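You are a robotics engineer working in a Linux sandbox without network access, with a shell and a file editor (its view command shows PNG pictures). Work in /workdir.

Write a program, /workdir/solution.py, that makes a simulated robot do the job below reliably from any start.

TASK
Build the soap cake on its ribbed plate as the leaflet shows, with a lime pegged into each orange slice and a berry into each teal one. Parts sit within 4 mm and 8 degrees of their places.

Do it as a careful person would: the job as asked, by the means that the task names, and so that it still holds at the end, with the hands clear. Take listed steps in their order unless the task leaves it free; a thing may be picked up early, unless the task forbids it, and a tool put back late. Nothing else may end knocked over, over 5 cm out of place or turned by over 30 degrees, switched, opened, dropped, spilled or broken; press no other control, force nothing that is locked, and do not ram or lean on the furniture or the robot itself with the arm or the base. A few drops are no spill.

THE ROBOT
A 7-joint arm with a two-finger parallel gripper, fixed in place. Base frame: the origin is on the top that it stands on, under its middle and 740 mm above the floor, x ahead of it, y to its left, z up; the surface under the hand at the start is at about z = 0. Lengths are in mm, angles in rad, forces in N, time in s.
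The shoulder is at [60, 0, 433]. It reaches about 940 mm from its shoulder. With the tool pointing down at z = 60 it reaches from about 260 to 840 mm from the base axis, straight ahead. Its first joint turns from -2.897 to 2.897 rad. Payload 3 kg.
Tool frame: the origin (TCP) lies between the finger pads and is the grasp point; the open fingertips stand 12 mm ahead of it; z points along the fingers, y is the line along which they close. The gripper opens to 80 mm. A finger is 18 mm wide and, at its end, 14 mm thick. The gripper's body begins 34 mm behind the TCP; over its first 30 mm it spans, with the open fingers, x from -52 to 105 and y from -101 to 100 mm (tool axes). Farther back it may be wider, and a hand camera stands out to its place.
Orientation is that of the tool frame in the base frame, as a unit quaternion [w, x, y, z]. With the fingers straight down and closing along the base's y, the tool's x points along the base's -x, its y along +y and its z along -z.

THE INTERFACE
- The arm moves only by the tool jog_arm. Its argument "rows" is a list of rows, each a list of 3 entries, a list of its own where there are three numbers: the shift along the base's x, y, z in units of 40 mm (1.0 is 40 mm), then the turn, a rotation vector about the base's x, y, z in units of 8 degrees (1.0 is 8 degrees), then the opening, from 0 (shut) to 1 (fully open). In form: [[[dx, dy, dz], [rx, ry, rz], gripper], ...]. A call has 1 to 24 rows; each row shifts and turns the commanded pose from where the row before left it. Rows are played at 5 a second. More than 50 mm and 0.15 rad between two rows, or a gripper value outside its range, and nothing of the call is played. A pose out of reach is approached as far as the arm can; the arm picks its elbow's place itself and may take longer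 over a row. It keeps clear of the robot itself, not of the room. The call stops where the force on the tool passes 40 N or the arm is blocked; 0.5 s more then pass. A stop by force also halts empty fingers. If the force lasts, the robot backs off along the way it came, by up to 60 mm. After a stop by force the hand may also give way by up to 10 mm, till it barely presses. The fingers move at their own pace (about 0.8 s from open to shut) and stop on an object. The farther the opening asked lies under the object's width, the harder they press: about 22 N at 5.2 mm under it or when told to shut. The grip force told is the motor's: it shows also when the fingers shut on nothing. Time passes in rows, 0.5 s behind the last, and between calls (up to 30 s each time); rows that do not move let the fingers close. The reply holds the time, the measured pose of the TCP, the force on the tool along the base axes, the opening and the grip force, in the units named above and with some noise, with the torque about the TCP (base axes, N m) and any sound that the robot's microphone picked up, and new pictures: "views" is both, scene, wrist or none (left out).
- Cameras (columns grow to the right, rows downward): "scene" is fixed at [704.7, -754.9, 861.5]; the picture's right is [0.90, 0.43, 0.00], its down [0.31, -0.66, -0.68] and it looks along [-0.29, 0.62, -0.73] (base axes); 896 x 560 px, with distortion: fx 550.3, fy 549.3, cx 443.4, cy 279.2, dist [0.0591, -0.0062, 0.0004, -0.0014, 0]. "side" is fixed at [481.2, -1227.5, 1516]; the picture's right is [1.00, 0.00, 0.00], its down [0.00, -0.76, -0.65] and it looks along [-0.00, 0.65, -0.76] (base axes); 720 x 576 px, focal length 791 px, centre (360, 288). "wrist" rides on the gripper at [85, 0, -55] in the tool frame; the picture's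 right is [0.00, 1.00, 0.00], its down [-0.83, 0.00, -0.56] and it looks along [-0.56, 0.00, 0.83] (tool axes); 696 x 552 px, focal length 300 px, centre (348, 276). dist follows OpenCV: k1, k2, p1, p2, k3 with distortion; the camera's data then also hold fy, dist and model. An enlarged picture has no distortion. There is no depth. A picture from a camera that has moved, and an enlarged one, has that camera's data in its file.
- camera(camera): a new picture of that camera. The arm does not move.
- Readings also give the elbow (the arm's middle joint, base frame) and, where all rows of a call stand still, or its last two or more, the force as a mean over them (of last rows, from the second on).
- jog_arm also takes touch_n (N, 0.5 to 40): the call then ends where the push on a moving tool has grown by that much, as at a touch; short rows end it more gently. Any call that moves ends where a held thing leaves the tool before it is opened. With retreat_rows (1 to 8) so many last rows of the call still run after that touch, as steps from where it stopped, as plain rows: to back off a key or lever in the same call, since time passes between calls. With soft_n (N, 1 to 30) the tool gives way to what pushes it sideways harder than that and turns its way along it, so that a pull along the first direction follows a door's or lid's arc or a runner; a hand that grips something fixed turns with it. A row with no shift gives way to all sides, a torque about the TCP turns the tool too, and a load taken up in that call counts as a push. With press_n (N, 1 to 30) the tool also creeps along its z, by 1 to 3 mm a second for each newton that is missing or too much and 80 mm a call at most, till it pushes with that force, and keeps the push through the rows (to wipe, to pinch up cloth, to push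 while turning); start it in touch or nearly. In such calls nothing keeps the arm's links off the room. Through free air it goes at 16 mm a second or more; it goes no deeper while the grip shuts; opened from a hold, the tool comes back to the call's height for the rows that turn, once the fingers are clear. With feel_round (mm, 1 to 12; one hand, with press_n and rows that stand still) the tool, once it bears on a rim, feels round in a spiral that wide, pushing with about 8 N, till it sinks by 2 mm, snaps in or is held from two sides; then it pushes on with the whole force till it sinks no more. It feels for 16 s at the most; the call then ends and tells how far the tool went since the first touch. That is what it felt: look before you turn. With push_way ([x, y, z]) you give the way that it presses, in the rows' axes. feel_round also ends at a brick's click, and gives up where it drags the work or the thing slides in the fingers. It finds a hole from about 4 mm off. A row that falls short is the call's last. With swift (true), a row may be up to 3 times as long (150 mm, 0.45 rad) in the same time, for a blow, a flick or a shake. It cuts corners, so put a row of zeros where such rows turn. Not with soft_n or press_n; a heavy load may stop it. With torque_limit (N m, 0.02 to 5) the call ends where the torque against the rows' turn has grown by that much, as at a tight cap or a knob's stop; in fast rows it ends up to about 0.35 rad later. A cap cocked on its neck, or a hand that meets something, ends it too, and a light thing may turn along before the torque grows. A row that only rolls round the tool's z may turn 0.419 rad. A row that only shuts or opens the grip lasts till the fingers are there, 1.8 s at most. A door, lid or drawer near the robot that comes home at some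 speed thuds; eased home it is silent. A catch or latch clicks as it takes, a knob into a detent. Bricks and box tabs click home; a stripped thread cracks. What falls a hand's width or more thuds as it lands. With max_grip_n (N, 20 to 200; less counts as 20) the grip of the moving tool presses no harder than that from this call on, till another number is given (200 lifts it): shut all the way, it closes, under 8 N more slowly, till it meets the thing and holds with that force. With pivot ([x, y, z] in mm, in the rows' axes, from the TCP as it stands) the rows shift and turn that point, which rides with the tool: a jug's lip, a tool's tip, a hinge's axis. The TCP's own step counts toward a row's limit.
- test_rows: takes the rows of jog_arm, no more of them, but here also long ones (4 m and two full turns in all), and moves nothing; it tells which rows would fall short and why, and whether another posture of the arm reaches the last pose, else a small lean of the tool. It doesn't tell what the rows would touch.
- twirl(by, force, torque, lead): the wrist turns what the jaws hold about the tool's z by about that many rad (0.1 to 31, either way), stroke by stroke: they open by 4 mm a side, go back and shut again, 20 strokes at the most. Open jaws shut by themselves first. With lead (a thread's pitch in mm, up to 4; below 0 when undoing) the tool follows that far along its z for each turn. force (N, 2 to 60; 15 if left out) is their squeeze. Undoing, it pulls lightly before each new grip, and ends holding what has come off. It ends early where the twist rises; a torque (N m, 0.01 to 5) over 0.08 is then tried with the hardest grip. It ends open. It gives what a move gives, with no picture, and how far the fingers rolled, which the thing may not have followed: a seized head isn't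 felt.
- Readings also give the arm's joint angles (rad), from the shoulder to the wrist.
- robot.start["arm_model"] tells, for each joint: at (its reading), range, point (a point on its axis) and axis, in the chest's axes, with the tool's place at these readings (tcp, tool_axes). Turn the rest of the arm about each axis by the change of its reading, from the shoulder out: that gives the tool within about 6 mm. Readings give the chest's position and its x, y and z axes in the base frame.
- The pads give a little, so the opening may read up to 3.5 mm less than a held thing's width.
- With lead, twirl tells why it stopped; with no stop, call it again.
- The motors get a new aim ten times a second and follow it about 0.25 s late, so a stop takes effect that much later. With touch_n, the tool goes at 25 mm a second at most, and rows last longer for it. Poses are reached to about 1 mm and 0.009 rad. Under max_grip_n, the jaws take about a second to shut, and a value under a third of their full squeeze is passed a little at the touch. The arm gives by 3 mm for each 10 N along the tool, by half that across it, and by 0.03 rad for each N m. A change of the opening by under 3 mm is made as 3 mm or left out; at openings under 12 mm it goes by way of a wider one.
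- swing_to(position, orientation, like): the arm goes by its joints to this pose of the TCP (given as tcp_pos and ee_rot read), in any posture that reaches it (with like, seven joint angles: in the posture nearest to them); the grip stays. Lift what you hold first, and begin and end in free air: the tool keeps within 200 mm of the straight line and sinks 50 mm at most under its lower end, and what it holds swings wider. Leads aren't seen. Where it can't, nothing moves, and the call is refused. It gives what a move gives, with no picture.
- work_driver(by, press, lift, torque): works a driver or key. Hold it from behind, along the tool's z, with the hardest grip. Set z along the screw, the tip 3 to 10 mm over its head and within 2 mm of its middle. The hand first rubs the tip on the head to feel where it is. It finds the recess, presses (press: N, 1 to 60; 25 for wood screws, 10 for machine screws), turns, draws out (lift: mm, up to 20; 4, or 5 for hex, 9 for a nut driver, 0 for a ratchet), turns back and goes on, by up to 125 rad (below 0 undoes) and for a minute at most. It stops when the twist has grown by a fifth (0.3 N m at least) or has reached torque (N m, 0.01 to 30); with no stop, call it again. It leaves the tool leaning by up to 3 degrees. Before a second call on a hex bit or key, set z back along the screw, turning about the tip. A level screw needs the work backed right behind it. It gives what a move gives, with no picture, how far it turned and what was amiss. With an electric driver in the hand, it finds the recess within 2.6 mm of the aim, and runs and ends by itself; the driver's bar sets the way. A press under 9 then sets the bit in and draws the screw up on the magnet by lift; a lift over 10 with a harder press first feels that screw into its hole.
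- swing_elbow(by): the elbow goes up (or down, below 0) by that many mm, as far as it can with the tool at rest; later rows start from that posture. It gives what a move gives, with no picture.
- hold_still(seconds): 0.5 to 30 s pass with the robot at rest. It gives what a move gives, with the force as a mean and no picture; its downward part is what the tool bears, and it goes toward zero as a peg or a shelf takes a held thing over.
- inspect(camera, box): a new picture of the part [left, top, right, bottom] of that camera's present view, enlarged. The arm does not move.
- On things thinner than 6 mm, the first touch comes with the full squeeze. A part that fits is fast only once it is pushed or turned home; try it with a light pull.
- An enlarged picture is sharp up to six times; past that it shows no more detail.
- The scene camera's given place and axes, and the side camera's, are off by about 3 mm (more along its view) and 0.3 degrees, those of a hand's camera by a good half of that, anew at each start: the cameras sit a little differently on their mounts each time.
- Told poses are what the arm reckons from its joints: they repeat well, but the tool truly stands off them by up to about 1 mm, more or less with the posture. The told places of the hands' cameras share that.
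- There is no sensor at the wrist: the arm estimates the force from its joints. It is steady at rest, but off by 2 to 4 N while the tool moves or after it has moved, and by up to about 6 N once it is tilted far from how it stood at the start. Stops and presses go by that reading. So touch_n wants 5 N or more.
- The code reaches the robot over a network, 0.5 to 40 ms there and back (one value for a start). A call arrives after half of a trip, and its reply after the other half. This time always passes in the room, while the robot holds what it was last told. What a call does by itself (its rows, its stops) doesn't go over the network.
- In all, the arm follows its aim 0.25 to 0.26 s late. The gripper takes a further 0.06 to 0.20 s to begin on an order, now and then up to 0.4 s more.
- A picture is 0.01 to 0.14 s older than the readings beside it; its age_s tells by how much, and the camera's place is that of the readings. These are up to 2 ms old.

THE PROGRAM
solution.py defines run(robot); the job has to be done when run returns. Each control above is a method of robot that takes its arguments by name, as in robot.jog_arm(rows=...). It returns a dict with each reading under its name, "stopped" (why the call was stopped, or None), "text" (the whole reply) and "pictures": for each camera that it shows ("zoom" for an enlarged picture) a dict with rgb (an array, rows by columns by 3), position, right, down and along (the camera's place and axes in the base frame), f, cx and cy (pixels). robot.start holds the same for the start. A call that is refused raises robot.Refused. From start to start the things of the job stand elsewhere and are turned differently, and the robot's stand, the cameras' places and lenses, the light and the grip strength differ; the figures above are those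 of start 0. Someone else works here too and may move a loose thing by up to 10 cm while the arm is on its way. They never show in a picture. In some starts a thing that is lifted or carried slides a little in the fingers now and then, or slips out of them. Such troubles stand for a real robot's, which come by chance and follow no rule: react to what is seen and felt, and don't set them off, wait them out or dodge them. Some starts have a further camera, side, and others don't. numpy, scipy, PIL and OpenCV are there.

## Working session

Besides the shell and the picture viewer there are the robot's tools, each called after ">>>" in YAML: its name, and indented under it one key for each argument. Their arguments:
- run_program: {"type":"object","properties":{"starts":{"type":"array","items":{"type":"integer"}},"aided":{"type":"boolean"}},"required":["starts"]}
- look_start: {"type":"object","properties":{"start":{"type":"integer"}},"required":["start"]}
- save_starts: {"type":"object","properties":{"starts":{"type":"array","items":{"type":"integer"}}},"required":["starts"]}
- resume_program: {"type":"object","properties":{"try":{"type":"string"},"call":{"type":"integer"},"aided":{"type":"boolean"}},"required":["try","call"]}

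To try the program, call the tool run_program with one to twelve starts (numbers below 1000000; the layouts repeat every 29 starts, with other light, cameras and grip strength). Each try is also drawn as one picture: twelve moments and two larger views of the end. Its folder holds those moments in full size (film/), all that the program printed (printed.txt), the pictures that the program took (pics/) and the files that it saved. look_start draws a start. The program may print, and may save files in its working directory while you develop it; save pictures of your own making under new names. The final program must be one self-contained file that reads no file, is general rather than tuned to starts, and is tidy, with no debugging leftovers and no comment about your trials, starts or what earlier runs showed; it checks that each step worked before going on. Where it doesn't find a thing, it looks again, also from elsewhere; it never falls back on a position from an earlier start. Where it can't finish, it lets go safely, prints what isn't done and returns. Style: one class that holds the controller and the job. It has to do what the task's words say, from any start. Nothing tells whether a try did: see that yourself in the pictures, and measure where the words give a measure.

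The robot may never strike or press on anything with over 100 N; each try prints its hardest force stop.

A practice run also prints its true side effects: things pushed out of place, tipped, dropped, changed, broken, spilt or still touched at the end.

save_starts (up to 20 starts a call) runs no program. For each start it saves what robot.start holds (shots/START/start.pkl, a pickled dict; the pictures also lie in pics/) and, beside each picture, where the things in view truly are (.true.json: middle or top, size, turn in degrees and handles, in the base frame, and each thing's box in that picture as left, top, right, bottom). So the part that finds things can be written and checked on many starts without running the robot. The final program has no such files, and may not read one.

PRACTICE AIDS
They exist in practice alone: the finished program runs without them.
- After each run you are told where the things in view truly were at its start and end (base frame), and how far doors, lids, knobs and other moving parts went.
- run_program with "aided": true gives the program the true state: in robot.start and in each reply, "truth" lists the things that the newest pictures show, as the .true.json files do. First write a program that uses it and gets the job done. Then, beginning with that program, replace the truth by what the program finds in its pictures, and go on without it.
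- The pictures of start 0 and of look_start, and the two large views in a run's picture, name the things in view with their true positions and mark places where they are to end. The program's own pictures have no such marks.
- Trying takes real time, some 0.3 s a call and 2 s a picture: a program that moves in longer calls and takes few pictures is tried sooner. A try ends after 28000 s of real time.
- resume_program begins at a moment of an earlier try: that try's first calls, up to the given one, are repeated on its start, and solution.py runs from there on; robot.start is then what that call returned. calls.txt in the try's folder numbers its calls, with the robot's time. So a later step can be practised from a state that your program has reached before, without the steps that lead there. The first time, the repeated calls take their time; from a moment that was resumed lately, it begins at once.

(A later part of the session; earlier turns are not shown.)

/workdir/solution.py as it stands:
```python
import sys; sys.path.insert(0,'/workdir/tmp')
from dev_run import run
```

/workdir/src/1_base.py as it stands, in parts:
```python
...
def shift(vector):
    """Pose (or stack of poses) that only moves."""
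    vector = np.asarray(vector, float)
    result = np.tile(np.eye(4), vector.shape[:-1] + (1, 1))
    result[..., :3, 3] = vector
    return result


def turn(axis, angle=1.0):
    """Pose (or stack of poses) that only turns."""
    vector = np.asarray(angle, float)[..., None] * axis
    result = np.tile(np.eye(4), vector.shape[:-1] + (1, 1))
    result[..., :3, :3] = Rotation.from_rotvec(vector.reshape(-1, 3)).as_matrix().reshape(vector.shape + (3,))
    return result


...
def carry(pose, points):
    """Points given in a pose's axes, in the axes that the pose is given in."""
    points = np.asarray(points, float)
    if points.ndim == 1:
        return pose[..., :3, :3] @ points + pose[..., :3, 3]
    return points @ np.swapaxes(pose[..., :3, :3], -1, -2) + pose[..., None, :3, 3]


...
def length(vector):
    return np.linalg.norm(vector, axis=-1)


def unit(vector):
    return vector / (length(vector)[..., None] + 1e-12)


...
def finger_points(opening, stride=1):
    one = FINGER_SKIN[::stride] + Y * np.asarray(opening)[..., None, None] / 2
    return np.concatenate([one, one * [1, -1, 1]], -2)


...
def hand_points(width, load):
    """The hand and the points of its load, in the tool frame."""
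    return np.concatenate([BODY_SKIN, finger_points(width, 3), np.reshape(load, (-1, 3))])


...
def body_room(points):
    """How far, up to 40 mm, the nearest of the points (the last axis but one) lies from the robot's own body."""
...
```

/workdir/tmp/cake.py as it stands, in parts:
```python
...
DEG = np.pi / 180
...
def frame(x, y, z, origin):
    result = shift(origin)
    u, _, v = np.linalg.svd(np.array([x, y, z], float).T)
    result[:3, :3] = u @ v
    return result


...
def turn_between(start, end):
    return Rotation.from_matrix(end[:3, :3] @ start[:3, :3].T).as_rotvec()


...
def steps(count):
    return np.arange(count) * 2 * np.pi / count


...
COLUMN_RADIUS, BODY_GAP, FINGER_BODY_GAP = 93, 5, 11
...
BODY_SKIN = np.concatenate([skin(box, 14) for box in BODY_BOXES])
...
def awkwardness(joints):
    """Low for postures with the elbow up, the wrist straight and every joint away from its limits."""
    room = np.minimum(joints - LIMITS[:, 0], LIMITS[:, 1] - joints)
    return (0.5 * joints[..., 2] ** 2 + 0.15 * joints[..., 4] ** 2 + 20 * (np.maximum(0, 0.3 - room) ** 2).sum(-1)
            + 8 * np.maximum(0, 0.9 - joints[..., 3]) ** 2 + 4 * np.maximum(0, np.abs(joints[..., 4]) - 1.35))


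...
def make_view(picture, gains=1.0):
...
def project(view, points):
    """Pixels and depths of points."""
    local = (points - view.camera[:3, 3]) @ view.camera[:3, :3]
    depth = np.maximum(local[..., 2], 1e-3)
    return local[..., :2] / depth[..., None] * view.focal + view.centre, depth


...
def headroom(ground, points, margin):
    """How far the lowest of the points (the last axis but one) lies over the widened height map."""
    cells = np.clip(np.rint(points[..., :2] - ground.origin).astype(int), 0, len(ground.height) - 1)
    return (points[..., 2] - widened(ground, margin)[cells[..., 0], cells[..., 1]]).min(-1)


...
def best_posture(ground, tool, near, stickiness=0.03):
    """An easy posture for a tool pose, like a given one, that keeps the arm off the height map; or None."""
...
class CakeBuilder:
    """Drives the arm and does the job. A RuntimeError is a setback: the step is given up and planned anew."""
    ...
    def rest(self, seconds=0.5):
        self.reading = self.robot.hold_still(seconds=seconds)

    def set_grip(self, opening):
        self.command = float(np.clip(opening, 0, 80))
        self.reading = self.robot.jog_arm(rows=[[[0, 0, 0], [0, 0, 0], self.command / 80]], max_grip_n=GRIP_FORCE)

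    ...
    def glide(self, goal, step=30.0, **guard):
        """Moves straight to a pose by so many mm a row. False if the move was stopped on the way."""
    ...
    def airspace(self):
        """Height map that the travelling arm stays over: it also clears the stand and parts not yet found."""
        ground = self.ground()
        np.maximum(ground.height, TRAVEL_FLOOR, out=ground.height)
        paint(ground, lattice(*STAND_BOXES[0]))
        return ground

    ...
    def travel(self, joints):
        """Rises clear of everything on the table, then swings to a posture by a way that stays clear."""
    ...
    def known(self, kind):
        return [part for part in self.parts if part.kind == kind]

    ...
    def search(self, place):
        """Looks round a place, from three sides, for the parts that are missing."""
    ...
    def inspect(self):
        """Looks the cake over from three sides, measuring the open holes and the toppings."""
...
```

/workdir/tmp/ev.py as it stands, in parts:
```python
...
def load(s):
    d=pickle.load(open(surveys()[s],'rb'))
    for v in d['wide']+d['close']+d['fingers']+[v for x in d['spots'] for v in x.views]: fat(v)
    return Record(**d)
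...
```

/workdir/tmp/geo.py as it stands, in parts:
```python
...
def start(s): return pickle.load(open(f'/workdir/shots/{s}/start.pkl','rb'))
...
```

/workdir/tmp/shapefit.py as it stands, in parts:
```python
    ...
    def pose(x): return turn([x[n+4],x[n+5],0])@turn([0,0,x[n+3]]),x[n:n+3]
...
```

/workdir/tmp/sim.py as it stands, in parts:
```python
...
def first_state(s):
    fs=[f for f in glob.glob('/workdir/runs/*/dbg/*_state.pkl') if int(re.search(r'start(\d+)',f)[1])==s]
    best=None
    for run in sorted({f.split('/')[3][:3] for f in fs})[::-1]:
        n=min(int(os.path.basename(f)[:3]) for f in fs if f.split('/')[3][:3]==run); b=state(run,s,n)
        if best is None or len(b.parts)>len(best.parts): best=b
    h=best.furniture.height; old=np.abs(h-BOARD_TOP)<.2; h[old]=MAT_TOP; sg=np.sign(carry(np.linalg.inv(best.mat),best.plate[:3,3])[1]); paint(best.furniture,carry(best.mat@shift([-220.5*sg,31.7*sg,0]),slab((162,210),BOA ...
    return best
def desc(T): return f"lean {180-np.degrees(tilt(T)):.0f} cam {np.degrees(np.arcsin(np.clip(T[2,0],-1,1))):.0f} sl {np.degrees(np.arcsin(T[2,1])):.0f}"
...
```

View /workdir/tmp/m0.png

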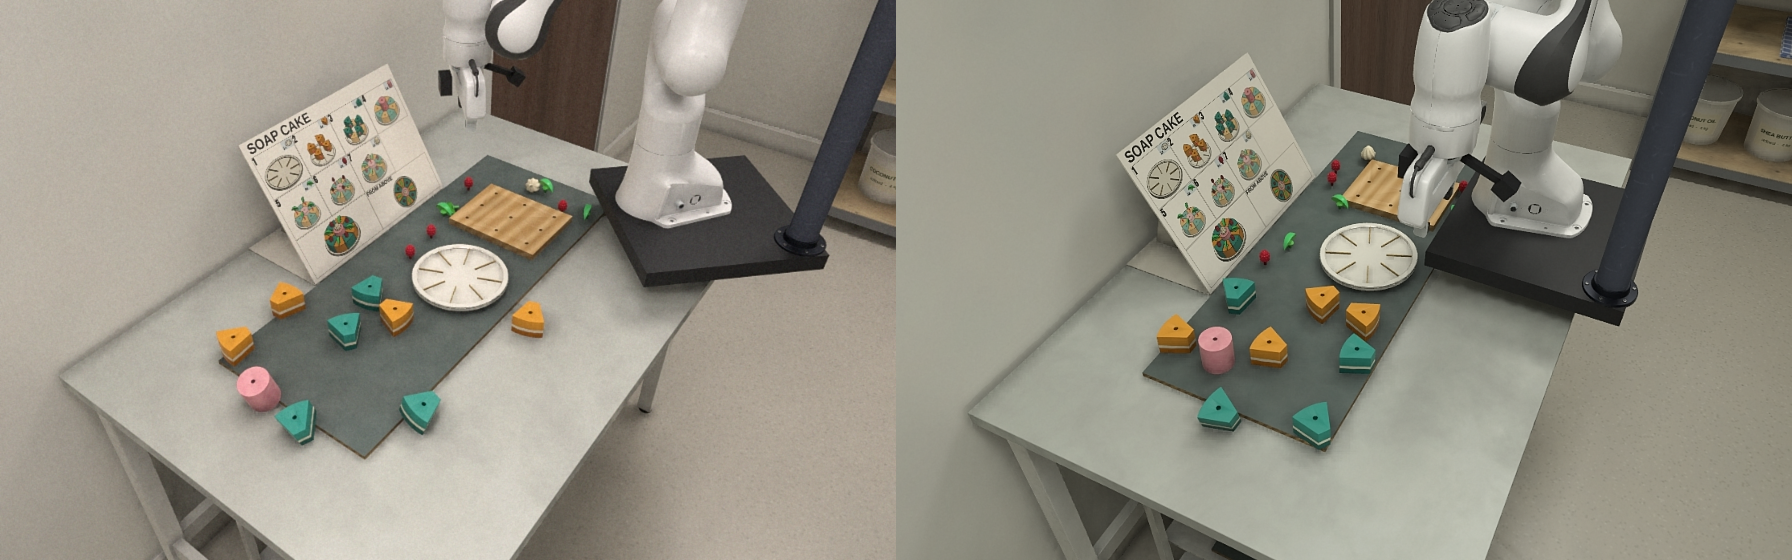

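```bash
cd /workdir && cat > tmp/q15.py <<'E'
import sys; sys.path.insert(0,'/workdir/tmp')
from sim import *
s=int(sys.argv[1]); b=first_state(s)
lime=min(b.known('lime'),key=lambda p:p.pose[0,3]); print(lime.pose[:3,3],np.degrees(np.arctan2(lime.pose[1,0],lime.pose[0,0])))
g=b.furniture
H=g.height; P=g.origin+np.argwhere(np.abs(H-25)<.3); print('board near',P[length(P-lime.pose[:2,3]).argmin()],P[P[:,0].argmin()])
rng=np.random.default_rng(0); N=60000
tips=carry(lime.pose,[(0,-22.7,13.8),(0,22.7,13.8)]); ax=unit(tips[1]-tips[0]); ax*=np.sign(ax[1])
best=[]
for it in range(12):
    yaw=rng.uniform(-40,40,N)*DEG; sl=rng.uniform(-20,20,N)*DEG; lean=rng.uniform(0,80,N)*DEG; up=rng.integers(0,2,N)
    T=shift(tips.mean(0))@turn(Z,yaw)@turn(X,sl)@turn(Y,lean)@turn(Y,np.pi)@turn(Z,np.pi*up)@shift(-np.c_[rng.uniform(-7,7,N),np.zeros(N),rng.uniform(-4,10,N)])
    L=carry(np.linalg.inv(T),tips)
    ok=((np.abs(L[...,0])<7.5)&(L[...,2]<10.5)&(L[...,2]>-5)).all(1); T=T[ok]; L=L[ok]
    w=np.abs(L[:,1,1]-L[:,0,1])+6
    for i in range(0,len(T),2000):
        t=T[i:i+2000]; o=w[i:i+2000]
        f=carry(t,finger_points(o,3)); bd=carry(t,BODY_SKIN[::2])
        r=np.c_[body_room(f)-FINGER_BODY_GAP,body_room(bd)-BODY_GAP,headroom(g,f,1)-1,headroom(g,bd,3)-2]
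        sk=np.degrees(np.arccos(np.abs(t[:,:3,1]@ax)))
        best+=[(r[k].min(),sk[k],r[k],t[k]) for k in np.argsort(-r.min(1))[:200]]
for lo in range(0,30,4):
    c=[x for x in best if lo<=x[1]<lo+4]
    if c:
        x=max(c,key=lambda x:x[0]); print(lo,len(c),round(x[0],1),x[2],x[3][:3,3],desc(x[3]),'y',x[3][:3,1])
E
python tmp/q15.py 2; python tmp/q15.py 24;  python tmp/q15.py 12
```

```text
[160.42 -78.92   9.03] -29.543523057907144
board near [196. -69.] [196. -69.]
0 980 -2.7 [-2.67  3.78 -0.3  -1.81] [169.35 -83.27  24.94] lean 46 cam 46 sl -1 y [ 0.44  0.9  -0.01]
4 2421 -2.1 [-2.09  1.38 -1.43 -1.44] [169.14 -82.85  24.82] lean 45 cam 45 sl -2 y [ 0.42  0.91 -0.04]
8 2807 -1.0 [-0.74 -0.97 -0.78  4.45] [167.51 -81.79  27.61] lean 43 cam 43 sl 5 y [0.32 0.94 0.09]
12 2211 -0.9 [-0.94 -0.28  0.97 -0.66] [166.68 -80.84  25.9 ] lean 46 cam 46 sl 0 y [0.29 0.96 0.  ]
16 1035 -0.8 [-0.71 -0.75 -0.74  6.02] [165.32 -80.93  28.77] lean 43 cam 42 sl 7 y [0.25 0.96 0.12]
20 143 -2.3 [ 0.56  6.25 -1.74 -2.25] [164.68 -80.16  27.11] lean 47 cam 47 sl 6 y [0.17 0.98 0.11]
24 3 -6.0 [-3.95 -5.   -5.96 13.49] [162.1  -78.66  25.08] lean 23 cam -18 sl 13 y [-0.16 -0.96  0.23]
[166.    -5.77   9.25] -164.66650467136193
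board near [189.  -6.] [ 189. -110.]
0 1307 -5.0 [ 3.85 -5.   -3.7   1.67] [170.81  -4.51  23.03] lean 25 cam -25 sl -2 y [ 0.25 -0.97 -0.04]
4 3088 -4.4 [ 9.35 -3.1   3.46 -4.36] [173.57  -4.14  29.98] lean 31 cam -31 sl 3 y [ 0.17 -0.98  0.05]
8 3447 -4.1 [ 8.69 -4.09 -1.03 -3.28] [171.17  -5.09  24.32] lean 28 cam -28 sl 1 y [ 0.13 -0.99  0.02]
12 2613 -4.8 [ 9.77 -4.81 -1.99 -3.75] [169.21  -5.64  23.79] lean 28 cam -28 sl -2 y [ 0.05 -1.   -0.03]
16 1369 -3.8 [13.37 -3.61  2.22 -3.79] [171.37  -5.02  30.25] lean 31 cam -30 sl 6 y [ 0.   -0.99  0.1 ]
20 167 -5.0 [ 5.23 -5.   -2.95  2.83] [166.86  -6.05  24.76] lean 25 cam -25 sl -6 y [-0.12 -0.99 -0.1 ]
24 3 -9.3 [ 4.63 -9.32 -3.12 -5.98] [167.56  -6.27  25.26] lean 30 cam -29 sl -7 y [-0.15 -0.98 -0.12]
[178.8  -37.91   8.84] 162.4716432641521
board near [203. -62.] [195. -70.]
0 1477 5.6 [13.82  5.6   6.53  7.88] [183.87 -38.96  30.14] lean 25 cam -25 sl 2 y [-0.25 -0.97  0.03]
4 3256 6.0 [15.21  6.65  6.54  6.03] [185.14 -38.89  27.69] lean 25 cam -25 sl 6 y [-0.23 -0.97  0.11]
8 3396 5.3 [18.3   6.26  5.3   7.2 ] [186.15 -38.94  26.69] lean 24 cam -24 sl 6 y [-0.19 -0.98  0.1 ]
12 2514 4.8 [21.05  5.44  4.76  8.08] [182.75 -38.7   30.98] lean 26 cam -26 sl -3 y [-0.1  -0.99 -0.05]
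16 1156 4.1 [20.27  4.83  4.07  4.29] [183.56 -37.84  25.11] lean 26 cam -23 sl 10 y [-0.08 -0.98  0.18]
20 173 2.2 [21.74  2.24  3.87  5.03] [180.49 -37.58  26.3 ] lean 25 cam -25 sl 4 y [ 0.04 -1.    0.07]
24 3 -0.3 [20.03 -0.26  3.78  3.11] [180.44 -37.3   24.96] lean 26 cam -24 sl 11 y [ 0.09 -0.98  0.19]
```

```bash
cd /workdir && ls runs | sed 's/_start/ /' | awk '{a[$1]=a[$1]" "$2} END{for(k in a) print k":"a[k]}' | sort; ls -t tmp/*.py | head -70 | tr '\n' ' '; echo; cat tmp/dev_near.py | head -50; grep -l "test_rows" tmp/*.py runs/*/solution.py | head -20
```

```text
003: 3
004: 3
005: 3
006: 3
007: 3
008: 3
009: 3
010: 21 24
011: 21
012: 0 1 12 17 2 22 24 25 27 28 6 7
013: 0 12 7 9
014: 0 12 9
015: 1 11 12 17 2 21 22 24 27 28 6 9
016: 12 2 21
017: 10 13 14 15 16 18 19 20 3 4 5 8
018: 15
019: 15
020: 15
021: 34
022: 11 12 13 17 18 2 22 23 25 26 27 6
023: 1 11 12 16 2 22 23 27 28 4 6 8
024: 1 12 16 21 30 37 41 45 50 70 79 8
025: 103 104 107 109 112 113 88 92 95 96 97 99
026: 116 119 120 122 123 127 129 130 131 134 135 137
tmp/q15.py tmp/q14.py tmp/cake.py tmp/e1.py tmp/q13.py tmp/q12.py tmp/q11.py tmp/q10.py tmp/q9.py tmp/dev_run.py tmp/q8.py tmp/q7.py tmp/q6.py tmp/q5.py tmp/q4.py tmp/q3.py tmp/q2.py tmp/q1.py tmp/dev_near.py tmp/p16.py tmp/sim.py tmp/p19.py tmp/p18.py tmp/p17.py tmp/p15.py tmp/p14.py tmp/p12.py tmp/p13.py tmp/a14.py tmp/p11.py tmp/a13.py tmp/a12.py tmp/a11.py tmp/p10.py tmp/p9.py tmp/p8.py tmp/e22.py tmp/p7.py tmp/p6.py tmp/p5.py tmp/e21.py tmp/p4.py tmp/e20.py tmp/p3.py tmp/p2.py tmp/p1.py tmp/dev_watch.py tmp/a7.py tmp/a10.py tmp/a9.py tmp/e6.py tmp/e5.py tmp/a8.py tmp/a6.py tmp/a5.py tmp/e4.py tmp/e3.py tmp/an_ref.py tmp/a4.py tmp/a3.py tmp/e2.py tmp/a2.py tmp/an_probe2.py tmp/dev_probe2.py tmp/a1.py tmp/ed.py tmp/st.py tmp/an_probe.py tmp/wrap_run.py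 tmp/dev_probe.py 
"""probe: survey, then only set aside the toppings near the stand"""
import sys; sys.path.insert(0,'/workdir/tmp')
import dev_run
def near(b,cake): return [p for p in b.parts if p.kind=='lime' and cake.middle(p.kind,p.pose)[0]<200 and -110<cake.middle(p.kind,p.pose)[1]<100]
def prepare(b,cake,log):
    def attempts(due):
        for p in near(b,cake):
            yield b.plan_set_aside,p
            yield from ((b.plan_set_aside,o) for o in b.in_the_way(p))
    b.attempts=attempts; b.cake=cake
    orig=cake.CakeBuilder.next_pick
    def next_pick(s):
        for planner,part in attempts([]):
            plan=planner(part,s.maps([part]))
            if plan: return part,plan
        due=near(s,cake); s.failed,s.parts=[],cake.besides(s.parts,due); s.study([cake.Record(kind='lime',place=cake.middle('lime',p.pose),views=[]) for p in due]); raise RuntimeError('no grasp')
    cake.CakeBuilder.next_pick=next_pick
def run(robot):
    dev_run.run(robot,prepare=prepare,limit=1200,until=lambda s:s.slots and s.searches+(not s.missing('lime')) and not s.load and not near(s,s.cake))
tmp/cake.py
tmp/dev_probe.py
tmp/dev_probe2.py
tmp/dev_run.py
runs/005_start3/solution.py
runs/021_start34/solution.py
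```

```bash
cd /workdir && cat tmp/dev_probe2.py | cut -c1-200 | head -70; ls runs/010_start24 runs/011_start21; head -c 1500 runs/011_start21/printed.txt
```

```text
import sys,pickle,time
sys.path.insert(0,'/workdir/tmp')
import numpy as np
from cake import *
def run(robot):
    b=CakeBuilder(robot); S=b.tool
    rng=np.random.default_rng(int(abs(hash(robot.start['pictures']['wrist']['rgb'].tobytes()))%2**31)); out=[]; t0=time.time()
    while time.time()-t0<420:
        n=300
        p=np.c_[rng.uniform(150,300,n),rng.uniform(-220,260,n),rng.uniform(15,130,n)]
        T=shift(p)@turn(Z,rng.uniform(-np.pi,np.pi,n))@turn(Y,np.pi+rng.uniform(-1.1,1.1,n))
        P=carry(T,hand_points(60,[]))
        col=(column_distance(P)+np.where(P[...,2]<98,999,0)).min(1); slab=length(P-np.clip(P,*STAND_BOXES[0].T)).min(1)
        ok=(P[...,2].min(1)>0)&(slab>4)&(col>70)&((col<125)|(slab<18))
        for t in T[ok&((col<125)|(rng.random(n)<.3))][:6]:
            o=postures(t)
            o=o[np.abs(o[:,4])<1.6] if len(o) else o
            if not len(o): continue
            r=robot.test_rows(rows=[[((t-S)[:3,3]/40).tolist(),(turn_between(S,t)/(8*DEG)).tolist(),60/80]])
            out.append(dict(T=t,text=r['text']))
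    pickle.dump(out,open('probe.pkl','wb')); print(len(out))
runs/010_start24:
calls.txt
film
film.png
pics
printed.txt
solution.py
survey.pkl

runs/011_start21:
calls.txt
film
film.png
pics
printed.txt
solution.py
survey.pkl
18 parts 204 s [('cal', 0.4), ('map', 0.8, 24.2), ('cal', 0.9), ('map', 0.9, 38.9), ('study', 22, 75, 140.7, 142.3)]
```

```bash
cd /workdir && cat > tmp/q16.py <<'E'
import sys; sys.path.insert(0,'/workdir/tmp')
from sim import *
for s in (2,24):
    b=first_state(s)
    lime=min(b.known('lime'),key=lambda p:p.pose[0,3]); g=b.furniture
    rng=np.random.default_rng(0); N=60000
    tips=carry(lime.pose,[(0,-22.7,13.8),(0,22.7,13.8)]); ax=unit(tips[1]-tips[0]); ax*=np.sign(ax[1]); C=[]
    for it in range(25):
        yaw=rng.uniform(-40,40,N)*DEG; sl=rng.uniform(-12,12,N)*DEG; lean=rng.uniform(15,60,N)*DEG; up=np.full(N,s==2)
        T=shift(tips.mean(0))@turn(Z,yaw)@turn(X,sl)@turn(Y,lean)@turn(Y,np.pi)@turn(Z,np.pi*(1-up))@shift(-np.c_[rng.uniform(-7,7,N),np.zeros(N),rng.uniform(-4,10,N)])
        L=carry(np.linalg.inv(T),tips)
        ok=((np.abs(L[...,0])<7.5)&(L[...,2]<10.5)&(L[...,2]>-5)).all(1); T=T[ok]; L=L[ok]
        w=np.abs(L[:,1,1]-L[:,0,1])+6
        for i in range(0,len(T),1000):
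            t=T[i:i+1000]; o=w[i:i+1000]
            f=carry(t,finger_points(o)); bd=carry(t,BODY_SKIN)
            r=np.c_[body_room(f)-FINGER_BODY_GAP,body_room(bd)-BODY_GAP,headroom(g,f,1)-1,headroom(g,bd,2)-1]
            sk=np.degrees(np.arccos(np.abs(t[:,:3,1]@ax)))
            k=(r[:,2]>-0.5)&(r[:,3]>(0 if s==2 else -8))&(r[:,0]>-7)&(r[:,1]>-10)
            C+=list(zip(t[k],o[k],sk[k],r[k]))
    C.sort(key=lambda c:-c[3][:2].min()); print(s,len(C),[ (round(c[2]),c[3].round(1).tolist(),desc(c[0])) for c in C[:4]])
    idx=np.unique((np.linspace(0,1,450)**2*(len(C)-1)).astype(int))
    pickle.dump(dict(C=[C[i] for i in idx],furniture=Record(origin=g.origin,height=g.height,grown={}),parts=b.parts),open(f'/workdir/tmp/cand{s}.pkl','wb'))
E
python tmp/q16.py
cat > tmp/dev_probe3.py <<'E'
import sys,pickle,time
sys.path.insert(0,'/workdir/tmp')
import numpy as np
from cake import *
def run(robot):
    b=CakeBuilder(robot)
    lime=min((t for t in robot.start['truth'] if 'soap' in t['name']),key=lambda t:t['centre'][0])
    s=24 if robot.start['tcp_pos'][1]>-1e9 and abs(robot.start['tcp_pos'][0]-pickle.load(open('/workdir/shots/24/start.pkl','rb'))['tcp_pos'][0])<1 else 2
    d=pickle.load(open(f'/workdir/tmp/cand{s}.pkl','rb')); b.furniture=d['furniture']; b.parts=d['parts']
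    T=d['C'][0][0]; b.set_grip(52)
    hover=shift([50,0,100])@T
    low=best_posture(b.furniture,shift([8,0,8])@T,b.joints); q=best_posture(b.airspace(),hover,low,3.0); print(s,low,q)
    b.travel(q); b.glide(shift([22,0,45])@T,5,touch_n=8); S=b.tool; out=[]; print(b.joints,S[:3,3],b.reading['stopped'])
    for t,o,sk,r in d['C']:
        x=robot.test_rows(rows=[[((t-S)[:3,3]/40/4).tolist(),(turn_between(S,t)/(8*DEG)/4).tolist(),o/80]]*4)
        out.append((t,o,sk,r,x['text']))
    pickle.dump(out,open('probe.pkl','wb')); print(len(out),sum('would fall short' not in o[-1] for o in out))
    b.glide(hover,10)
E
cat tmp/wrap_run.py; printf 'import sys; sys.path.insert(0,"/workdir/tmp")\nimport dev_probe3\ndef run(robot):\n    dev_probe3.run(robot)\n' > solution.py
```

```text
2 5 [(14, [-5.2, -5.7, -0.0, 0.6], 'lean 44 cam 43 sl 9'), (11, [-6.8, -8.2, 0.7, 1.0], 'lean 44 cam 42 sl 8'), (15, [-3.7, -8.3, 0.0, 0.4], 'lean 42 cam 41 sl 8'), (10, [-6.6, -9.2, 0.5, 0.7], 'lean 43 cam 42 sl 7')]
24 346 [(10, [10.2, -5.0, -0.0, -7.5], 'lean 26 cam -26 sl 1'), (12, [11.1, -5.0, -0.5, -6.7], 'lean 26 cam -26 sl -2'), (7, [9.7, -5.6, 0.1, -4.5], 'lean 25 cam -25 sl -0'), (11, [12.3, -5.8, 3.2, -6.7], 'lean 28 cam -28 sl 3')]
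import sys; sys.path.insert(0,'/workdir/tmp')
from dev_run import run
```

```bash
cd /workdir && sed -i 's/k=(r\[:,2\]>-0.5)&(r\[:,3\]>(0 if s==2 else -8))&(r\[:,0\]>-7)&(r\[:,1\]>-10)/k=(r[:,2]>-1)\&(r[:,3]>-8)\&(r[:,0]>-9)\&(r[:,1]>-16)/' tmp/q16.py && python tmp/q16.py
```

```text
2 1503 [(17, [-3.1, -1.6, -0.9, -7.6], 'lean 47 cam 46 sl 7'), (15, [-3.6, -0.5, 0.0, -7.0], 'lean 48 cam 47 sl 7'), (11, [-3.8, -0.7, -0.8, -7.4], 'lean 47 cam 47 sl 6'), (14, [-4.0, -4.0, 0.2, -7.2], 'lean 47 cam 46 sl 5')]
24 3961 [(10, [10.2, -5.0, -0.0, -7.5], 'lean 26 cam -26 sl 1'), (12, [11.1, -5.0, -0.5, -6.7], 'lean 26 cam -26 sl -2'), (7, [9.1, -5.4, -0.7, -6.5], 'lean 26 cam -26 sl 2'), (7, [9.7, -5.6, 0.1, -4.5], 'lean 25 cam -25 sl -0')]
```

>>> run_program:
  starts: [2,24]
  aided: true

```text
start 2: the program ran to its end; ended at 11 s after 420 calls; force stops 0; side effects: none; picture: runs/027_start2/film.png
truly, at the start (base frame, mm): lemongrass soap slice middle [356.0, 219.0, 20.0], turned 63.0 degrees; pegged soap lime middle [160.0, -79.0, 25.0], turned 150.0 degrees; mint soap slice middle [776.0, 401.0, 24.0], turned -76.0 degrees; soap berry middle [209.0, -104.0, 26.0], turned -165.0 degrees; lemongrass soap slice middle [801.0, 114.0, 29.0], turned -132.0 degrees; pegged soap lime middle [224.0, -189.0, 25.0], turned 26.0 degrees; mint soap slice middle [578.0, 402.0, 24.0], turned 36.0 degrees; soap berry middle [503.0, -60.0, 26.0], turned 41.0 degrees; lemongrass soap slice middle [884.0, 211.0, 29.0], turned 28.0 degrees; pegged soap lime middle [445.0, -151.0, 16.0], turned -52.0 degrees; mint soap slice middle [641.0, 114.0, 29.0], turned 57.0 degrees; soap berry middle [395.0, -223.0, 26.0], turned 14.0 degrees; lemongrass soap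 slice middle [603.0, 182.0, 29.0], turned 135.0 degrees; pegged soap lime middle [465.0, -133.0, 25.0], turned 35.0 degrees; mint soap slice middle [691.0, 212.0, 29.0], turned -80.0 degrees; soap berry middle [554.0, 1.0, 26.0], turned 103.0 degrees
truly, at the end (base frame, mm): lemongrass soap slice middle [356.0, 219.0, 20.0], turned 63.0 degrees; pegged soap lime middle [160.0, -79.0, 25.0], turned 150.0 degrees; mint soap slice middle [776.0, 401.0, 24.0], turned -76.0 degrees; soap berry middle [209.0, -104.0, 26.0], turned -165.0 degrees; lemongrass soap slice middle [801.0, 114.0, 29.0], turned -132.0 degrees; pegged soap lime middle [224.0, -189.0, 25.0], turned 26.0 degrees; mint soap slice middle [578.0, 402.0, 24.0], turned 36.0 degrees; soap berry middle [503.0, -60.0, 26.0], turned 41.0 degrees; lemongrass soap slice middle [884.0, 211.0, 29.0], turned 28.0 degrees; pegged soap lime middle [445.0, -151.0, 16.0], turned -52.0 degrees; mint soap slice middle [641.0, 114.0, 29.0], turned 57.0 degrees; soap berry middle [395.0, -223.0, 26.0], turned 14.0 degrees; lemongrass soap slice middle [603.0, 182.0, 29.0], turned 135.0 degrees; pegged soap lime middle [465.0, -133.0, 25.0], turned 35.0 degrees; mint soap slice middle [691.0, 212.0, 29.0], turned -80.0 degrees; soap berry middle [554.0, 1.0, 26.0], turned 103.0 degrees
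2 [-0.57835915  0.65782493  0.01318528  2.76498825 -0.31489346  0.55468045
 -0.02945151] [-0.55792379  0.28444478  0.10456039  2.81587565 -0.12796017  0.87024232
 -0.12515385]
[-0.529  0.497  0.017  2.805 -0.201  0.665 -0.105] [187.5 -82.   73.7] None
416 416

start 24: the program crashed; ended at 1 s after 1 calls; force stops 0; side effects: none; picture: runs/027_start24/film.png
truly, at the start (base frame, mm): lemongrass soap slice middle [205.0, 355.0, 29.0], turned 180.0 degrees; pegged soap lime middle [166.0, -6.0, 25.0], turned 15.0 degrees; mint soap slice middle [175.0, 437.0, 29.0], turned 2.0 degrees; soap berry middle [177.0, -97.0, 26.0], turned 36.0 degrees; lemongrass soap slice middle [468.0, 531.0, 29.0], turned 2.0 degrees; pegged soap lime middle [257.0, -144.0, 25.0], turned -158.0 degrees; mint soap slice middle [172.0, 592.0, 29.0], turned -35.0 degrees; soap berry middle [442.0, 287.0, 26.0], turned 174.0 degrees; lemongrass soap slice middle [312.0, 488.0, 29.0], turned -6.0 degrees; pegged soap lime middle [391.0, 65.0, 25.0], turned 73.0 degrees; mint soap slice middle [432.0, 402.0, 29.0], turned -72.0 degrees; soap berry middle [456.0, -46.0, 26.0], turned -88.0 degrees; lemongrass soap slice middle [285.0, 347.0, 29.0], turned 57.0 degrees; pegged soap lime middle [423.0, 222.0, 25.0], turned -179.0 degrees; mint soap slice middle [316.0, 631.0, 24.0], turned -7.0 degrees; soap berry middle [443.0, -2.0, 26.0], turned 151.0 degrees
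truly, at the end (base frame, mm): lemongrass soap slice middle [205.0, 355.0, 29.0], turned 180.0 degrees; pegged soap lime middle [166.0, -6.0, 25.0], turned 15.0 degrees; mint soap slice middle [175.0, 437.0, 29.0], turned 2.0 degrees; soap berry middle [177.0, -97.0, 26.0], turned 36.0 degrees; lemongrass soap slice middle [468.0, 531.0, 29.0], turned 2.0 degrees; pegged soap lime middle [257.0, -144.0, 25.0], turned -158.0 degrees; mint soap slice middle [172.0, 592.0, 29.0], turned -35.0 degrees; soap berry middle [442.0, 287.0, 26.0], turned 174.0 degrees; lemongrass soap slice middle [312.0, 488.0, 29.0], turned -6.0 degrees; pegged soap lime middle [391.0, 65.0, 25.0], turned 73.0 degrees; mint soap slice middle [432.0, 402.0, 29.0], turned -72.0 degrees; soap berry middle [456.0, -46.0, 26.0], turned -88.0 degrees; lemongrass soap slice middle [285.0, 347.0, 29.0], turned 57.0 degrees; pegged soap lime middle [423.0, 222.0, 25.0], turned -179.0 degrees; mint soap slice middle [316.0, 631.0, 24.0], turned -7.0 degrees; soap berry middle [443.0, -2.0, 26.0], turned 151.0 degrees
24 [-0.2976949   0.90289071  0.49296516  2.71583181  1.76693152 -0.38422926
  1.48264548] None
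Traceback (most recent call last):
  File "solution.py", line 4, in run
    dev_probe3.run(robot)
    ~~~~~~~~~~~~~~^^^^^^^
  File "/workdir/tmp/dev_probe3.py", line 13, in run
    b.travel(q); b.glide(shift([22,0,45])@T,5,touch_n=8); S=b.tool; out=[]; print(b.joints,S[:3,3],b.reading['stopped'])
    ~~~~~~~~^^^
  File "/workdir/tmp/cake.py", line 1240, in travel
    way = clear_way(ground, self.joints, joints, points)
  File "/workdir/tmp/cake.py", line 855, in clear_way
    return next((way for way in candidates() if way_is_clear(ground, [start] + way, points)), None)
  File "/workdir/tmp/cake.py", line 855, in <genexpr>
    return next((way for way in candidates() if way_is_clear(ground, [start] + way, points)), None)
                                                ~~~~~~~~~~~~^^^^^^^^^^^^^^^^^^^^^^^^^^^^^^^
  File "/workdir/tmp/cake.py", line 825, in way_is_clear
    joints = np.concatenate([np.linspace(a, b, int(np.abs(b - a).max() / 0.03) + 7) for a, b in zip(way, way[1:])])
                                                          ~~^~~
TypeError: unsupported operand type(s) for -: 'NoneType' and 'float'
```

```bash
cd /workdir && python - <<'E'
import sys; sys.path.insert(0,'tmp')
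from st import *
import collections,re
o=pickle.load(open('runs/027_start2/probe.pkl','rb'))
print(collections.Counter(re.sub(r'[-\d.]+','#',x[-1])[:300] for x in o).most_common(5))
R=np.array([x[3] for x in o]); print(R.min(0),R.max(0))
import os
for f in glob.glob('runs/*/probe.pkl'):
    p=pickle.load(open(f,'rb'))
    if isinstance(p,list) and isinstance(p[0],dict) and 'text' in p[0]:
        print(f,len(p),collections.Counter(re.sub(r'[-\d.]+','#',x['text'])[:260] for x in p).most_common(4))
E
cat tmp/an_probe2.py | cut -c1-220 | head -30
```

```text
[('every row is in reach', 416)]
[ -8.99 -16.    -1.    -7.99] [0.43 3.93 6.21 4.48]
runs/016_start2/probe.pkl 2039 [('every row is in reach', 1545), ("would fall short: row # (row #: the arm would meet the robot's body; short by # mm and # rad; no clear posture reaches the last pose from here; it does with the tool turned by [#, #, #] rad about the base axes)", 272), ("would fall short: row # (row #: the arm would meet the robot's body; short by # mm and # rad; another posture of the arm reaches the last pose)", 101), ('would fall short: row # (row #: joint # at its end (# is at the shoulder); short by # mm and # rad; another posture of the arm reaches the last pose)', 64)]
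runs/016_start12/probe.pkl 2137 [('every row is in reach', 1687), ("would fall short: row # (row #: the arm would meet the robot's body; short by # mm and # rad; no clear posture reaches the last pose from here; it does with the tool turned by [#, #, #] rad about the base axes)", 268), ("would fall short: row # (row #: the arm would meet the robot's body; short by # mm and # rad; another posture of the arm reaches the last pose)", 102), ('would fall short: row # (row #: joint # at its end (# is at the shoulder); short by # mm and # rad; another posture of the arm reaches the last pose)', 42)]
import sys,pickle,re,collections; sys.path.insert(0,'/workdir/tmp')
from st import *
D=sum([pickle.load(open(f'/workdir/runs/016_start{s}/probe.pkl','rb')) for s in (12,21,2)],[])
def verdict(t):
    if 'would fall short' not in t: return 'ok'
    if 'another posture' in t: return 'other'
    return 'body' if "meet the robot" in t else 'no'
T=np.array([d['T'] for d in D]); V=np.array([verdict(d['text']) for d in D]); good=(V=='ok')|(V=='other')
PIECES=[finger_points(60)]+[skin(b,5) for b in BODY_BOXES]
NAMES=['finger','body1','body2','rear','camera','strut','link7']
def dists():
    sl=[];co=[];cz=[]
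    for p in PIECES:
        P=carry(T,p); sl.append(length(P-np.clip(P,*STAND_BOXES[0].T)).min(1)); c=column_distance(P)+np.where(P[...,2]<98,999,0); co.append(c.min(1)); cz.append(P[np.arange(len(P)),c.argmin(1)])
    return np.array(sl).T,np.array(co).T,np.array(cz).transpose(1,0,2)
if __name__=='__main__':
    print(collections.Counter(V)); print(collections.Counter(re.sub(r'[-\d.]+','N',d['text'])[:130] for d in D).most_common(6))
    sl,co,cz=dists(); pickle.dump((sl,co,cz),open('/workdir/tmp/probe2.pkl','wb'))
    for k,n in enumerate(NAMES):
        m=(sl.argmin(1)==k)&(co.min(1)>112)
        print(n,'slab',[f"{a}:{(good&m&(sl[:,k]>=a)&(sl[:,k]<a+2)).sum()}/{(m&(sl[:,k]>=a)&(sl[:,k]<a+2)).sum()}" for a in range(4,18,2)])
    for k,n in enumerate(NAMES):
        for z0,z1 in((98,130),(130,170),(170,230),(230,400)):
            m=(co.argmin(1)==k)&(sl.min(1)>12)&(cz[:,k,2]>=z0)&(cz[:,k,2]<z1)
            if m.sum()>20: print(n,z0,[f"{a}:{(good&m&(co[:,k]>=a)&(co[:,k]<a+5)).sum()}/{(m&(co[:,k]>=a)&(co[:,k]<a+5)).sum()}" for a in range(70,125,5)])Traceback (most recent call last):
  File "<stdin>", line 11, in <module>
    self.update(iterable, **kwds)
    ~~~~~~~~~~~^^^^^^^^^^^^^^^^^^
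    _count_elements(self, iterable)
    ~~~~~~~~~~~~~~~^^^^^^^^^^^^^^^^
  File "<stdin>", line 11, in <genexpr>
KeyError: 'text'
```

```bash
cd /workdir && cat > tmp/q17.py <<'E'
import sys,pickle,re,collections; sys.path.insert(0,'/workdir/tmp')
from an_probe2 import *
T2=np.array([x[0] for x in pickle.load(open('/workdir/runs/027_start2/probe.pkl','rb'))])
P=carry(T[good],hand_points(60,[])).reshape(-1,3); P2=carry(T2,hand_points(52,[])).reshape(-1,3)
print('min radius of ok points by z (rows) and azimuth (cols -90..90)')
for PP in (P,P2):
  az=np.degrees(np.arctan2(PP[:,1],PP[:,0]-60)); r=length(PP[:,:2]-[60,0])
  for z0,z1 in((98,115),(115,135),(135,160),(160,200),(200,260),(260,400)):
    print(z0,[int(r[m].min()) if (m:=(PP[:,2]>=z0)&(PP[:,2]<z1)&(az>=a)&(az<a+20)).any() else 0 for a in range(-90,90,20)])
  print('min x under slab by z and y')
  for z0,z1 in((0,20),(20,40),(40,55),(55,65),(65,98)):
    print(z0,[int(PP[m,0].min()) if (m:=(PP[:,2]>=z0)&(PP[:,2]<z1)&(PP[:,1]>=a)&(PP[:,1]<a+40)).any() else 0 for a in range(-125,200,40)])
sh=[float(re.search(r'short by ([\d.]+) mm',d['text'])[1]) for d,v in zip(D,V) if v=='body']; print(np.percentile(sh,[0,1,5,20,50]))
E
python tmp/q17.py; python - <<'E'
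import cv2,numpy as np
a=cv2.imread('/workdir/shots/14/pics/000_side.png')[0:200,260:560]
import glob
b=cv2.imread(sorted(glob.glob('/workdir/runs/027_start2/film/*'))[-1]); print(b.shape)
cv2.imwrite('/workdir/tmp/m0.png',np.hstack([cv2.resize(a,(750,500),interpolation=cv2.INTER_CUBIC),cv2.resize(b[40:240,340:640],(750,500),interpolation=cv2.INTER_CUBIC)]))
E
```

```text
min radius of ok points by z (rows) and azimuth (cols -90..90)
98 [102, 92, 83, 88, 79, 80, 94, 92, 142]
115 [82, 82, 81, 83, 77, 84, 88, 83, 111]
135 [77, 79, 76, 78, 77, 75, 78, 77, 77]
160 [70, 72, 75, 75, 78, 73, 72, 70, 81]
200 [73, 72, 73, 73, 78, 76, 80, 84, 100]
260 [91, 91, 85, 96, 98, 99, 97, 96, 100]
min x under slab by z and y
0 [121, 137, 148, 145, 141, 146, 154, 151, 141]
20 [110, 131, 153, 141, 141, 148, 144, 149, 101]
40 [139, 143, 144, 145, 147, 143, 142, 152, 95]
55 [137, 146, 145, 152, 145, 151, 153, 146, 95]
65 [152, 152, 152, 152, 152, 152, 152, 152, 27]
98 [0, 114, 102, 107, 139, 0, 0, 0, 0]
115 [0, 82, 82, 83, 149, 0, 0, 0, 0]
135 [0, 82, 82, 90, 152, 0, 0, 0, 0]
160 [0, 111, 102, 106, 170, 0, 0, 0, 0]
200 [0, 0, 0, 0, 0, 0, 0, 0, 0]
260 [0, 0, 0, 0, 0, 0, 0, 0, 0]
min x under slab by z and y
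0 [137, 157, 158, 0, 0, 0, 0, 0, 0]
20 [137, 154, 151, 211, 0, 0, 0, 0, 0]
40 [142, 164, 165, 196, 0, 0, 0, 0, 0]
55 [154, 172, 178, 184, 0, 0, 0, 0, 0]
65 [157, 170, 177, 181, 0, 0, 0, 0, 0]
[ 3.   3.   4.   9.2 25. ]
(400, 640, 3)
```

View /workdir/tmp/m0.png

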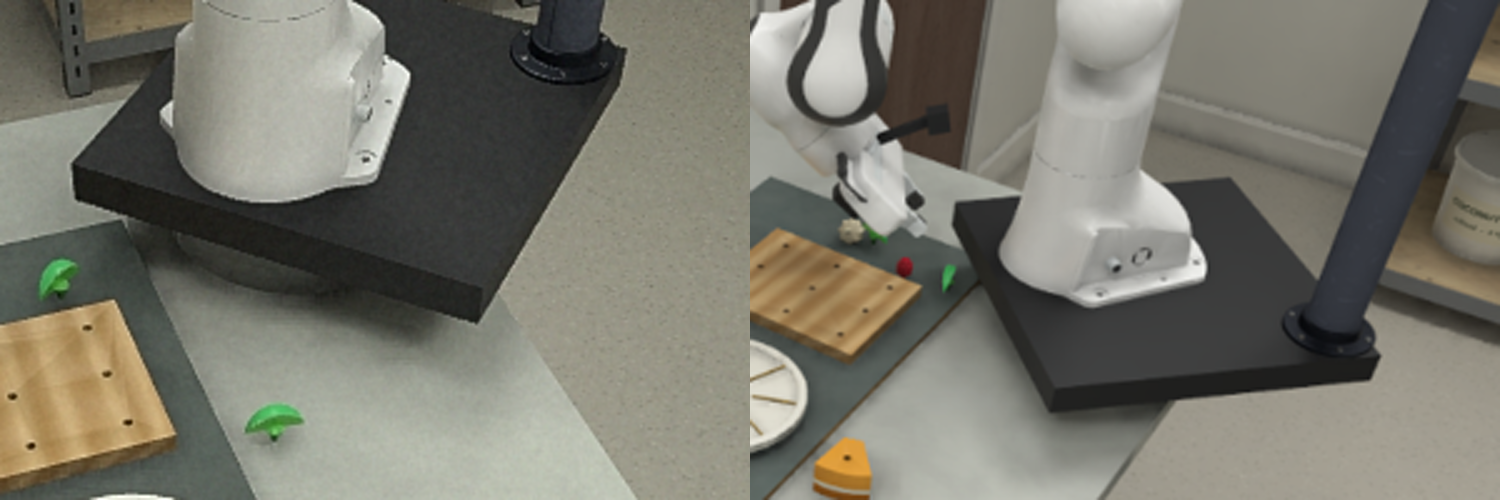

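```bash
cd /workdir && cat > tmp/dev_probe4.py <<'E'
import sys,pickle,time
sys.path.insert(0,'/workdir/tmp')
import numpy as np
from cake import *
def run(robot):
    b=CakeBuilder(robot)
    d=pickle.load(open('/workdir/tmp/cand2.pkl','rb')); b.furniture=d['furniture']; b.parts=d['parts']
    v=make_view(robot.start['pictures']['scene']); eye=v.told[:3,3]; out=[]
    b.set_grip(52)
    for name in ('y','-y','x','-x','z'):
        best=None
        for u,w in ((0.25,-0.2),(0.1,-0.25),(0.35,-0.1),(0,0),(0.2,0.1)):
          for dist in (560,620,700):
            ray=unit(v.told[:3,:3]@[u,w,1]); c=eye+dist*ray
            for a in steps(24):
                e1=unit(np.cross(ray,Z)); e2=np.cross(ray,e1); p=np.cos(a)*e1+np.sin(a)*e2
                r=-ray if name[0]=='-' else ray
                R=frame(np.cross(r,p),r,p,c) if name[-1]=='y' else frame(r,np.cross(p,r),p,c) if name[-1]=='x' else frame(p,np.cross(-ray,p),-ray,c)
                T=R@shift([-25,0,45]); q=best_posture(b.airspace(),T,b.joints)
                if q is not None and T[2,3]>250:
                    cost=awkwardness(q)+dist/200
                    if best is None or cost<best[0]: best=(cost,q,c)
        if best is None: print(name,'none'); continue
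        try: b.travel(best[1])
        except RuntimeError as e: print(name,e)
        b.rest(1)
        px=project(v,best[2][None])[0][0]; h=v.f*120/length(best[2]-eye) if hasattr(v,'f') else 110
        box=np.r_[np.maximum(px-[1.6*h,h],0),np.minimum(px+[1.6*h,h],[895,559])].astype(int).tolist()
        out.append((name,b.tool,b.joints,robot.inspect(camera='scene',box=box)['pictures']['zoom']))
    px=project(v,np.array([[80.,0,130]]))[0][0]
    out.append(('base',b.tool,b.joints,robot.inspect(camera='scene',box=np.r_[np.maximum(px-[176,110],0),np.minimum(px+[176,110],[895,559])].astype(int).tolist())['pictures']['zoom']))
    pickle.dump(out,open('probe.pkl','wb')); print(len(out))
E
printf 'import sys; sys.path.insert(0,"/workdir/tmp")\nimport dev_probe4\ndef run(robot):\n    dev_probe4.run(robot)\n' > solution.py; sed -n 1,60p src/2_vision.py
```

```text
# ---------------------------------------------------------------- pictures

def make_view(picture, gains=1.0):
    rgb = np.ascontiguousarray(picture["rgb"])
    focal, cx, cy = picture["f"], picture["cx"], picture["cy"]
    if np.any(picture.get("dist", 0)):
        lens = np.array([[focal, 0, cx], [0, picture.get("fy", focal), cy], [0, 0, 1]])
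        rgb = cv2.undistort(rgb, lens, np.array(picture["dist"], float), None,
                            np.array([[focal, 0, cx], [0, focal, cy], [0, 0, 1]]))
    image = np.minimum(cv2.GaussianBlur((rgb * gains).astype(np.float32), (0, 0), 0.7), 255)
    told = frame(picture["right"], picture["down"], picture["along"], picture["position"])
    return Record(image=np.round(image).astype(np.uint8), told=told, camera=told, focal=focal,
                  centre=np.array([cx, cy]), tool=None, opening=None, masks={}, outlines={})


def project(view, points):
    """Pixels and depths of points."""
    local = (points - view.camera[:3, 3]) @ view.camera[:3, :3]
    depth = np.maximum(local[..., 2], 1e-3)
    return local[..., :2] / depth[..., None] * view.focal + view.centre, depth


def in_picture(view, pixels, border=2):
    return ((pixels > border) & (pixels < np.array(view.image.shape[1::-1]) - 1 - border)).all(-1)


def sample(image, pixels):
    """An image's values at a 2D array of pixels."""
    pixels = np.clip(pixels, -1e4, 1e4).astype(np.float32)
    return cv2.remap(image, pixels[..., 0], pixels[..., 1], cv2.INTER_LINEAR,
                     borderMode=cv2.BORDER_REPLICATE).astype(np.float32)


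def hand_boxes(opening):
    fingers = [(x, sorted(side * (np.array(y) + opening / 2)), z) for x, y, z in FINGER_BOXES for side in (1, -1)]
    return np.array(fingers + list(BODY_BOXES[:2]), float)


def behind_hand(view, points):
    """Which points the hand hides from its own camera."""
    if view.tool is None:
        return np.zeros(len(points), bool)
    back = np.linalg.inv(view.tool)
    eye = carry(back, view.camera[:3, 3])
    boxes = hand_boxes(view.opening) + [-0.5, 0.5]
    ends = (boxes - eye[:, None]) / (carry(back, points) - eye + 1e-9)[:, None, :, None]
    enter, leave = ends.min(-1).max(-1), ends.max(-1).min(-1)
    return ((enter < leave) & (enter < 1) & (leave > 0)).any(1)


def uncovered(view):
    """Image that is 1 where the hand does not stand in the picture."""
    free = np.ones(view.image.shape[:2], np.uint8)
    if view.tool is not None:
        for box in hand_boxes(view.opening) + [-2, 2]:
            pixels, depth = project(view, carry(view.tool, skin(box, 30)))
            cv2.fillConvexPoly(free, cv2.convexHull(pixels[depth > 10].astype(np.int32)), 0)
    return free
```

>>> run_program:
  starts: [2]
  aided: true

```text
start 2: the program ran to its end; ended at 118 s after 21 calls; force stops 0; side effects: none; picture: runs/028_start2/film.png
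truly, at the start (base frame, mm): lemongrass soap slice middle [356.0, 219.0, 20.0], turned 63.0 degrees; pegged soap lime middle [160.0, -79.0, 25.0], turned 150.0 degrees; mint soap slice middle [776.0, 401.0, 24.0], turned -76.0 degrees; soap berry middle [209.0, -104.0, 26.0], turned -165.0 degrees; lemongrass soap slice middle [801.0, 114.0, 29.0], turned -132.0 degrees; pegged soap lime middle [224.0, -189.0, 25.0], turned 26.0 degrees; mint soap slice middle [578.0, 402.0, 24.0], turned 36.0 degrees; soap berry middle [503.0, -60.0, 26.0], turned 41.0 degrees; lemongrass soap slice middle [884.0, 211.0, 29.0], turned 28.0 degrees; pegged soap lime middle [445.0, -151.0, 16.0], turned -52.0 degrees; mint soap slice middle [641.0, 114.0, 29.0], turned 57.0 degrees; soap berry middle [395.0, -223.0, 26.0], turned 14.0 degrees; lemongrass soap slice middle [603.0, 182.0, 29.0], turned 135.0 degrees; pegged soap lime middle [465.0, -133.0, 25.0], turned 35.0 degrees; mint soap slice middle [691.0, 212.0, 29.0], turned -80.0 degrees; soap berry middle [554.0, 1.0, 26.0], turned 103.0 degrees
truly, at the end (base frame, mm): lemongrass soap slice middle [356.0, 219.0, 20.0], turned 63.0 degrees; pegged soap lime middle [160.0, -79.0, 25.0], turned 150.0 degrees; mint soap slice middle [776.0, 401.0, 24.0], turned -76.0 degrees; soap berry middle [209.0, -104.0, 26.0], turned -165.0 degrees; lemongrass soap slice middle [801.0, 114.0, 29.0], turned -132.0 degrees; pegged soap lime middle [224.0, -189.0, 25.0], turned 26.0 degrees; mint soap slice middle [578.0, 402.0, 24.0], turned 36.0 degrees; soap berry middle [503.0, -60.0, 26.0], turned 41.0 degrees; lemongrass soap slice middle [884.0, 211.0, 29.0], turned 28.0 degrees; pegged soap lime middle [445.0, -151.0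, 16.0], turned -52.0 degrees; mint soap slice middle [641.0, 114.0, 29.0], turned 57.0 degrees; soap berry middle [395.0, -223.0, 26.0], turned 14.0 degrees; lemongrass soap slice middle [603.0, 182.0, 29.0], turned 135.0 degrees; pegged soap lime middle [465.0, -133.0, 25.0], turned 35.0 degrees; mint soap slice middle [691.0, 212.0, 29.0], turned -80.0 degrees; soap berry middle [554.0, 1.0, 26.0], turned 103.0 degrees
6
```

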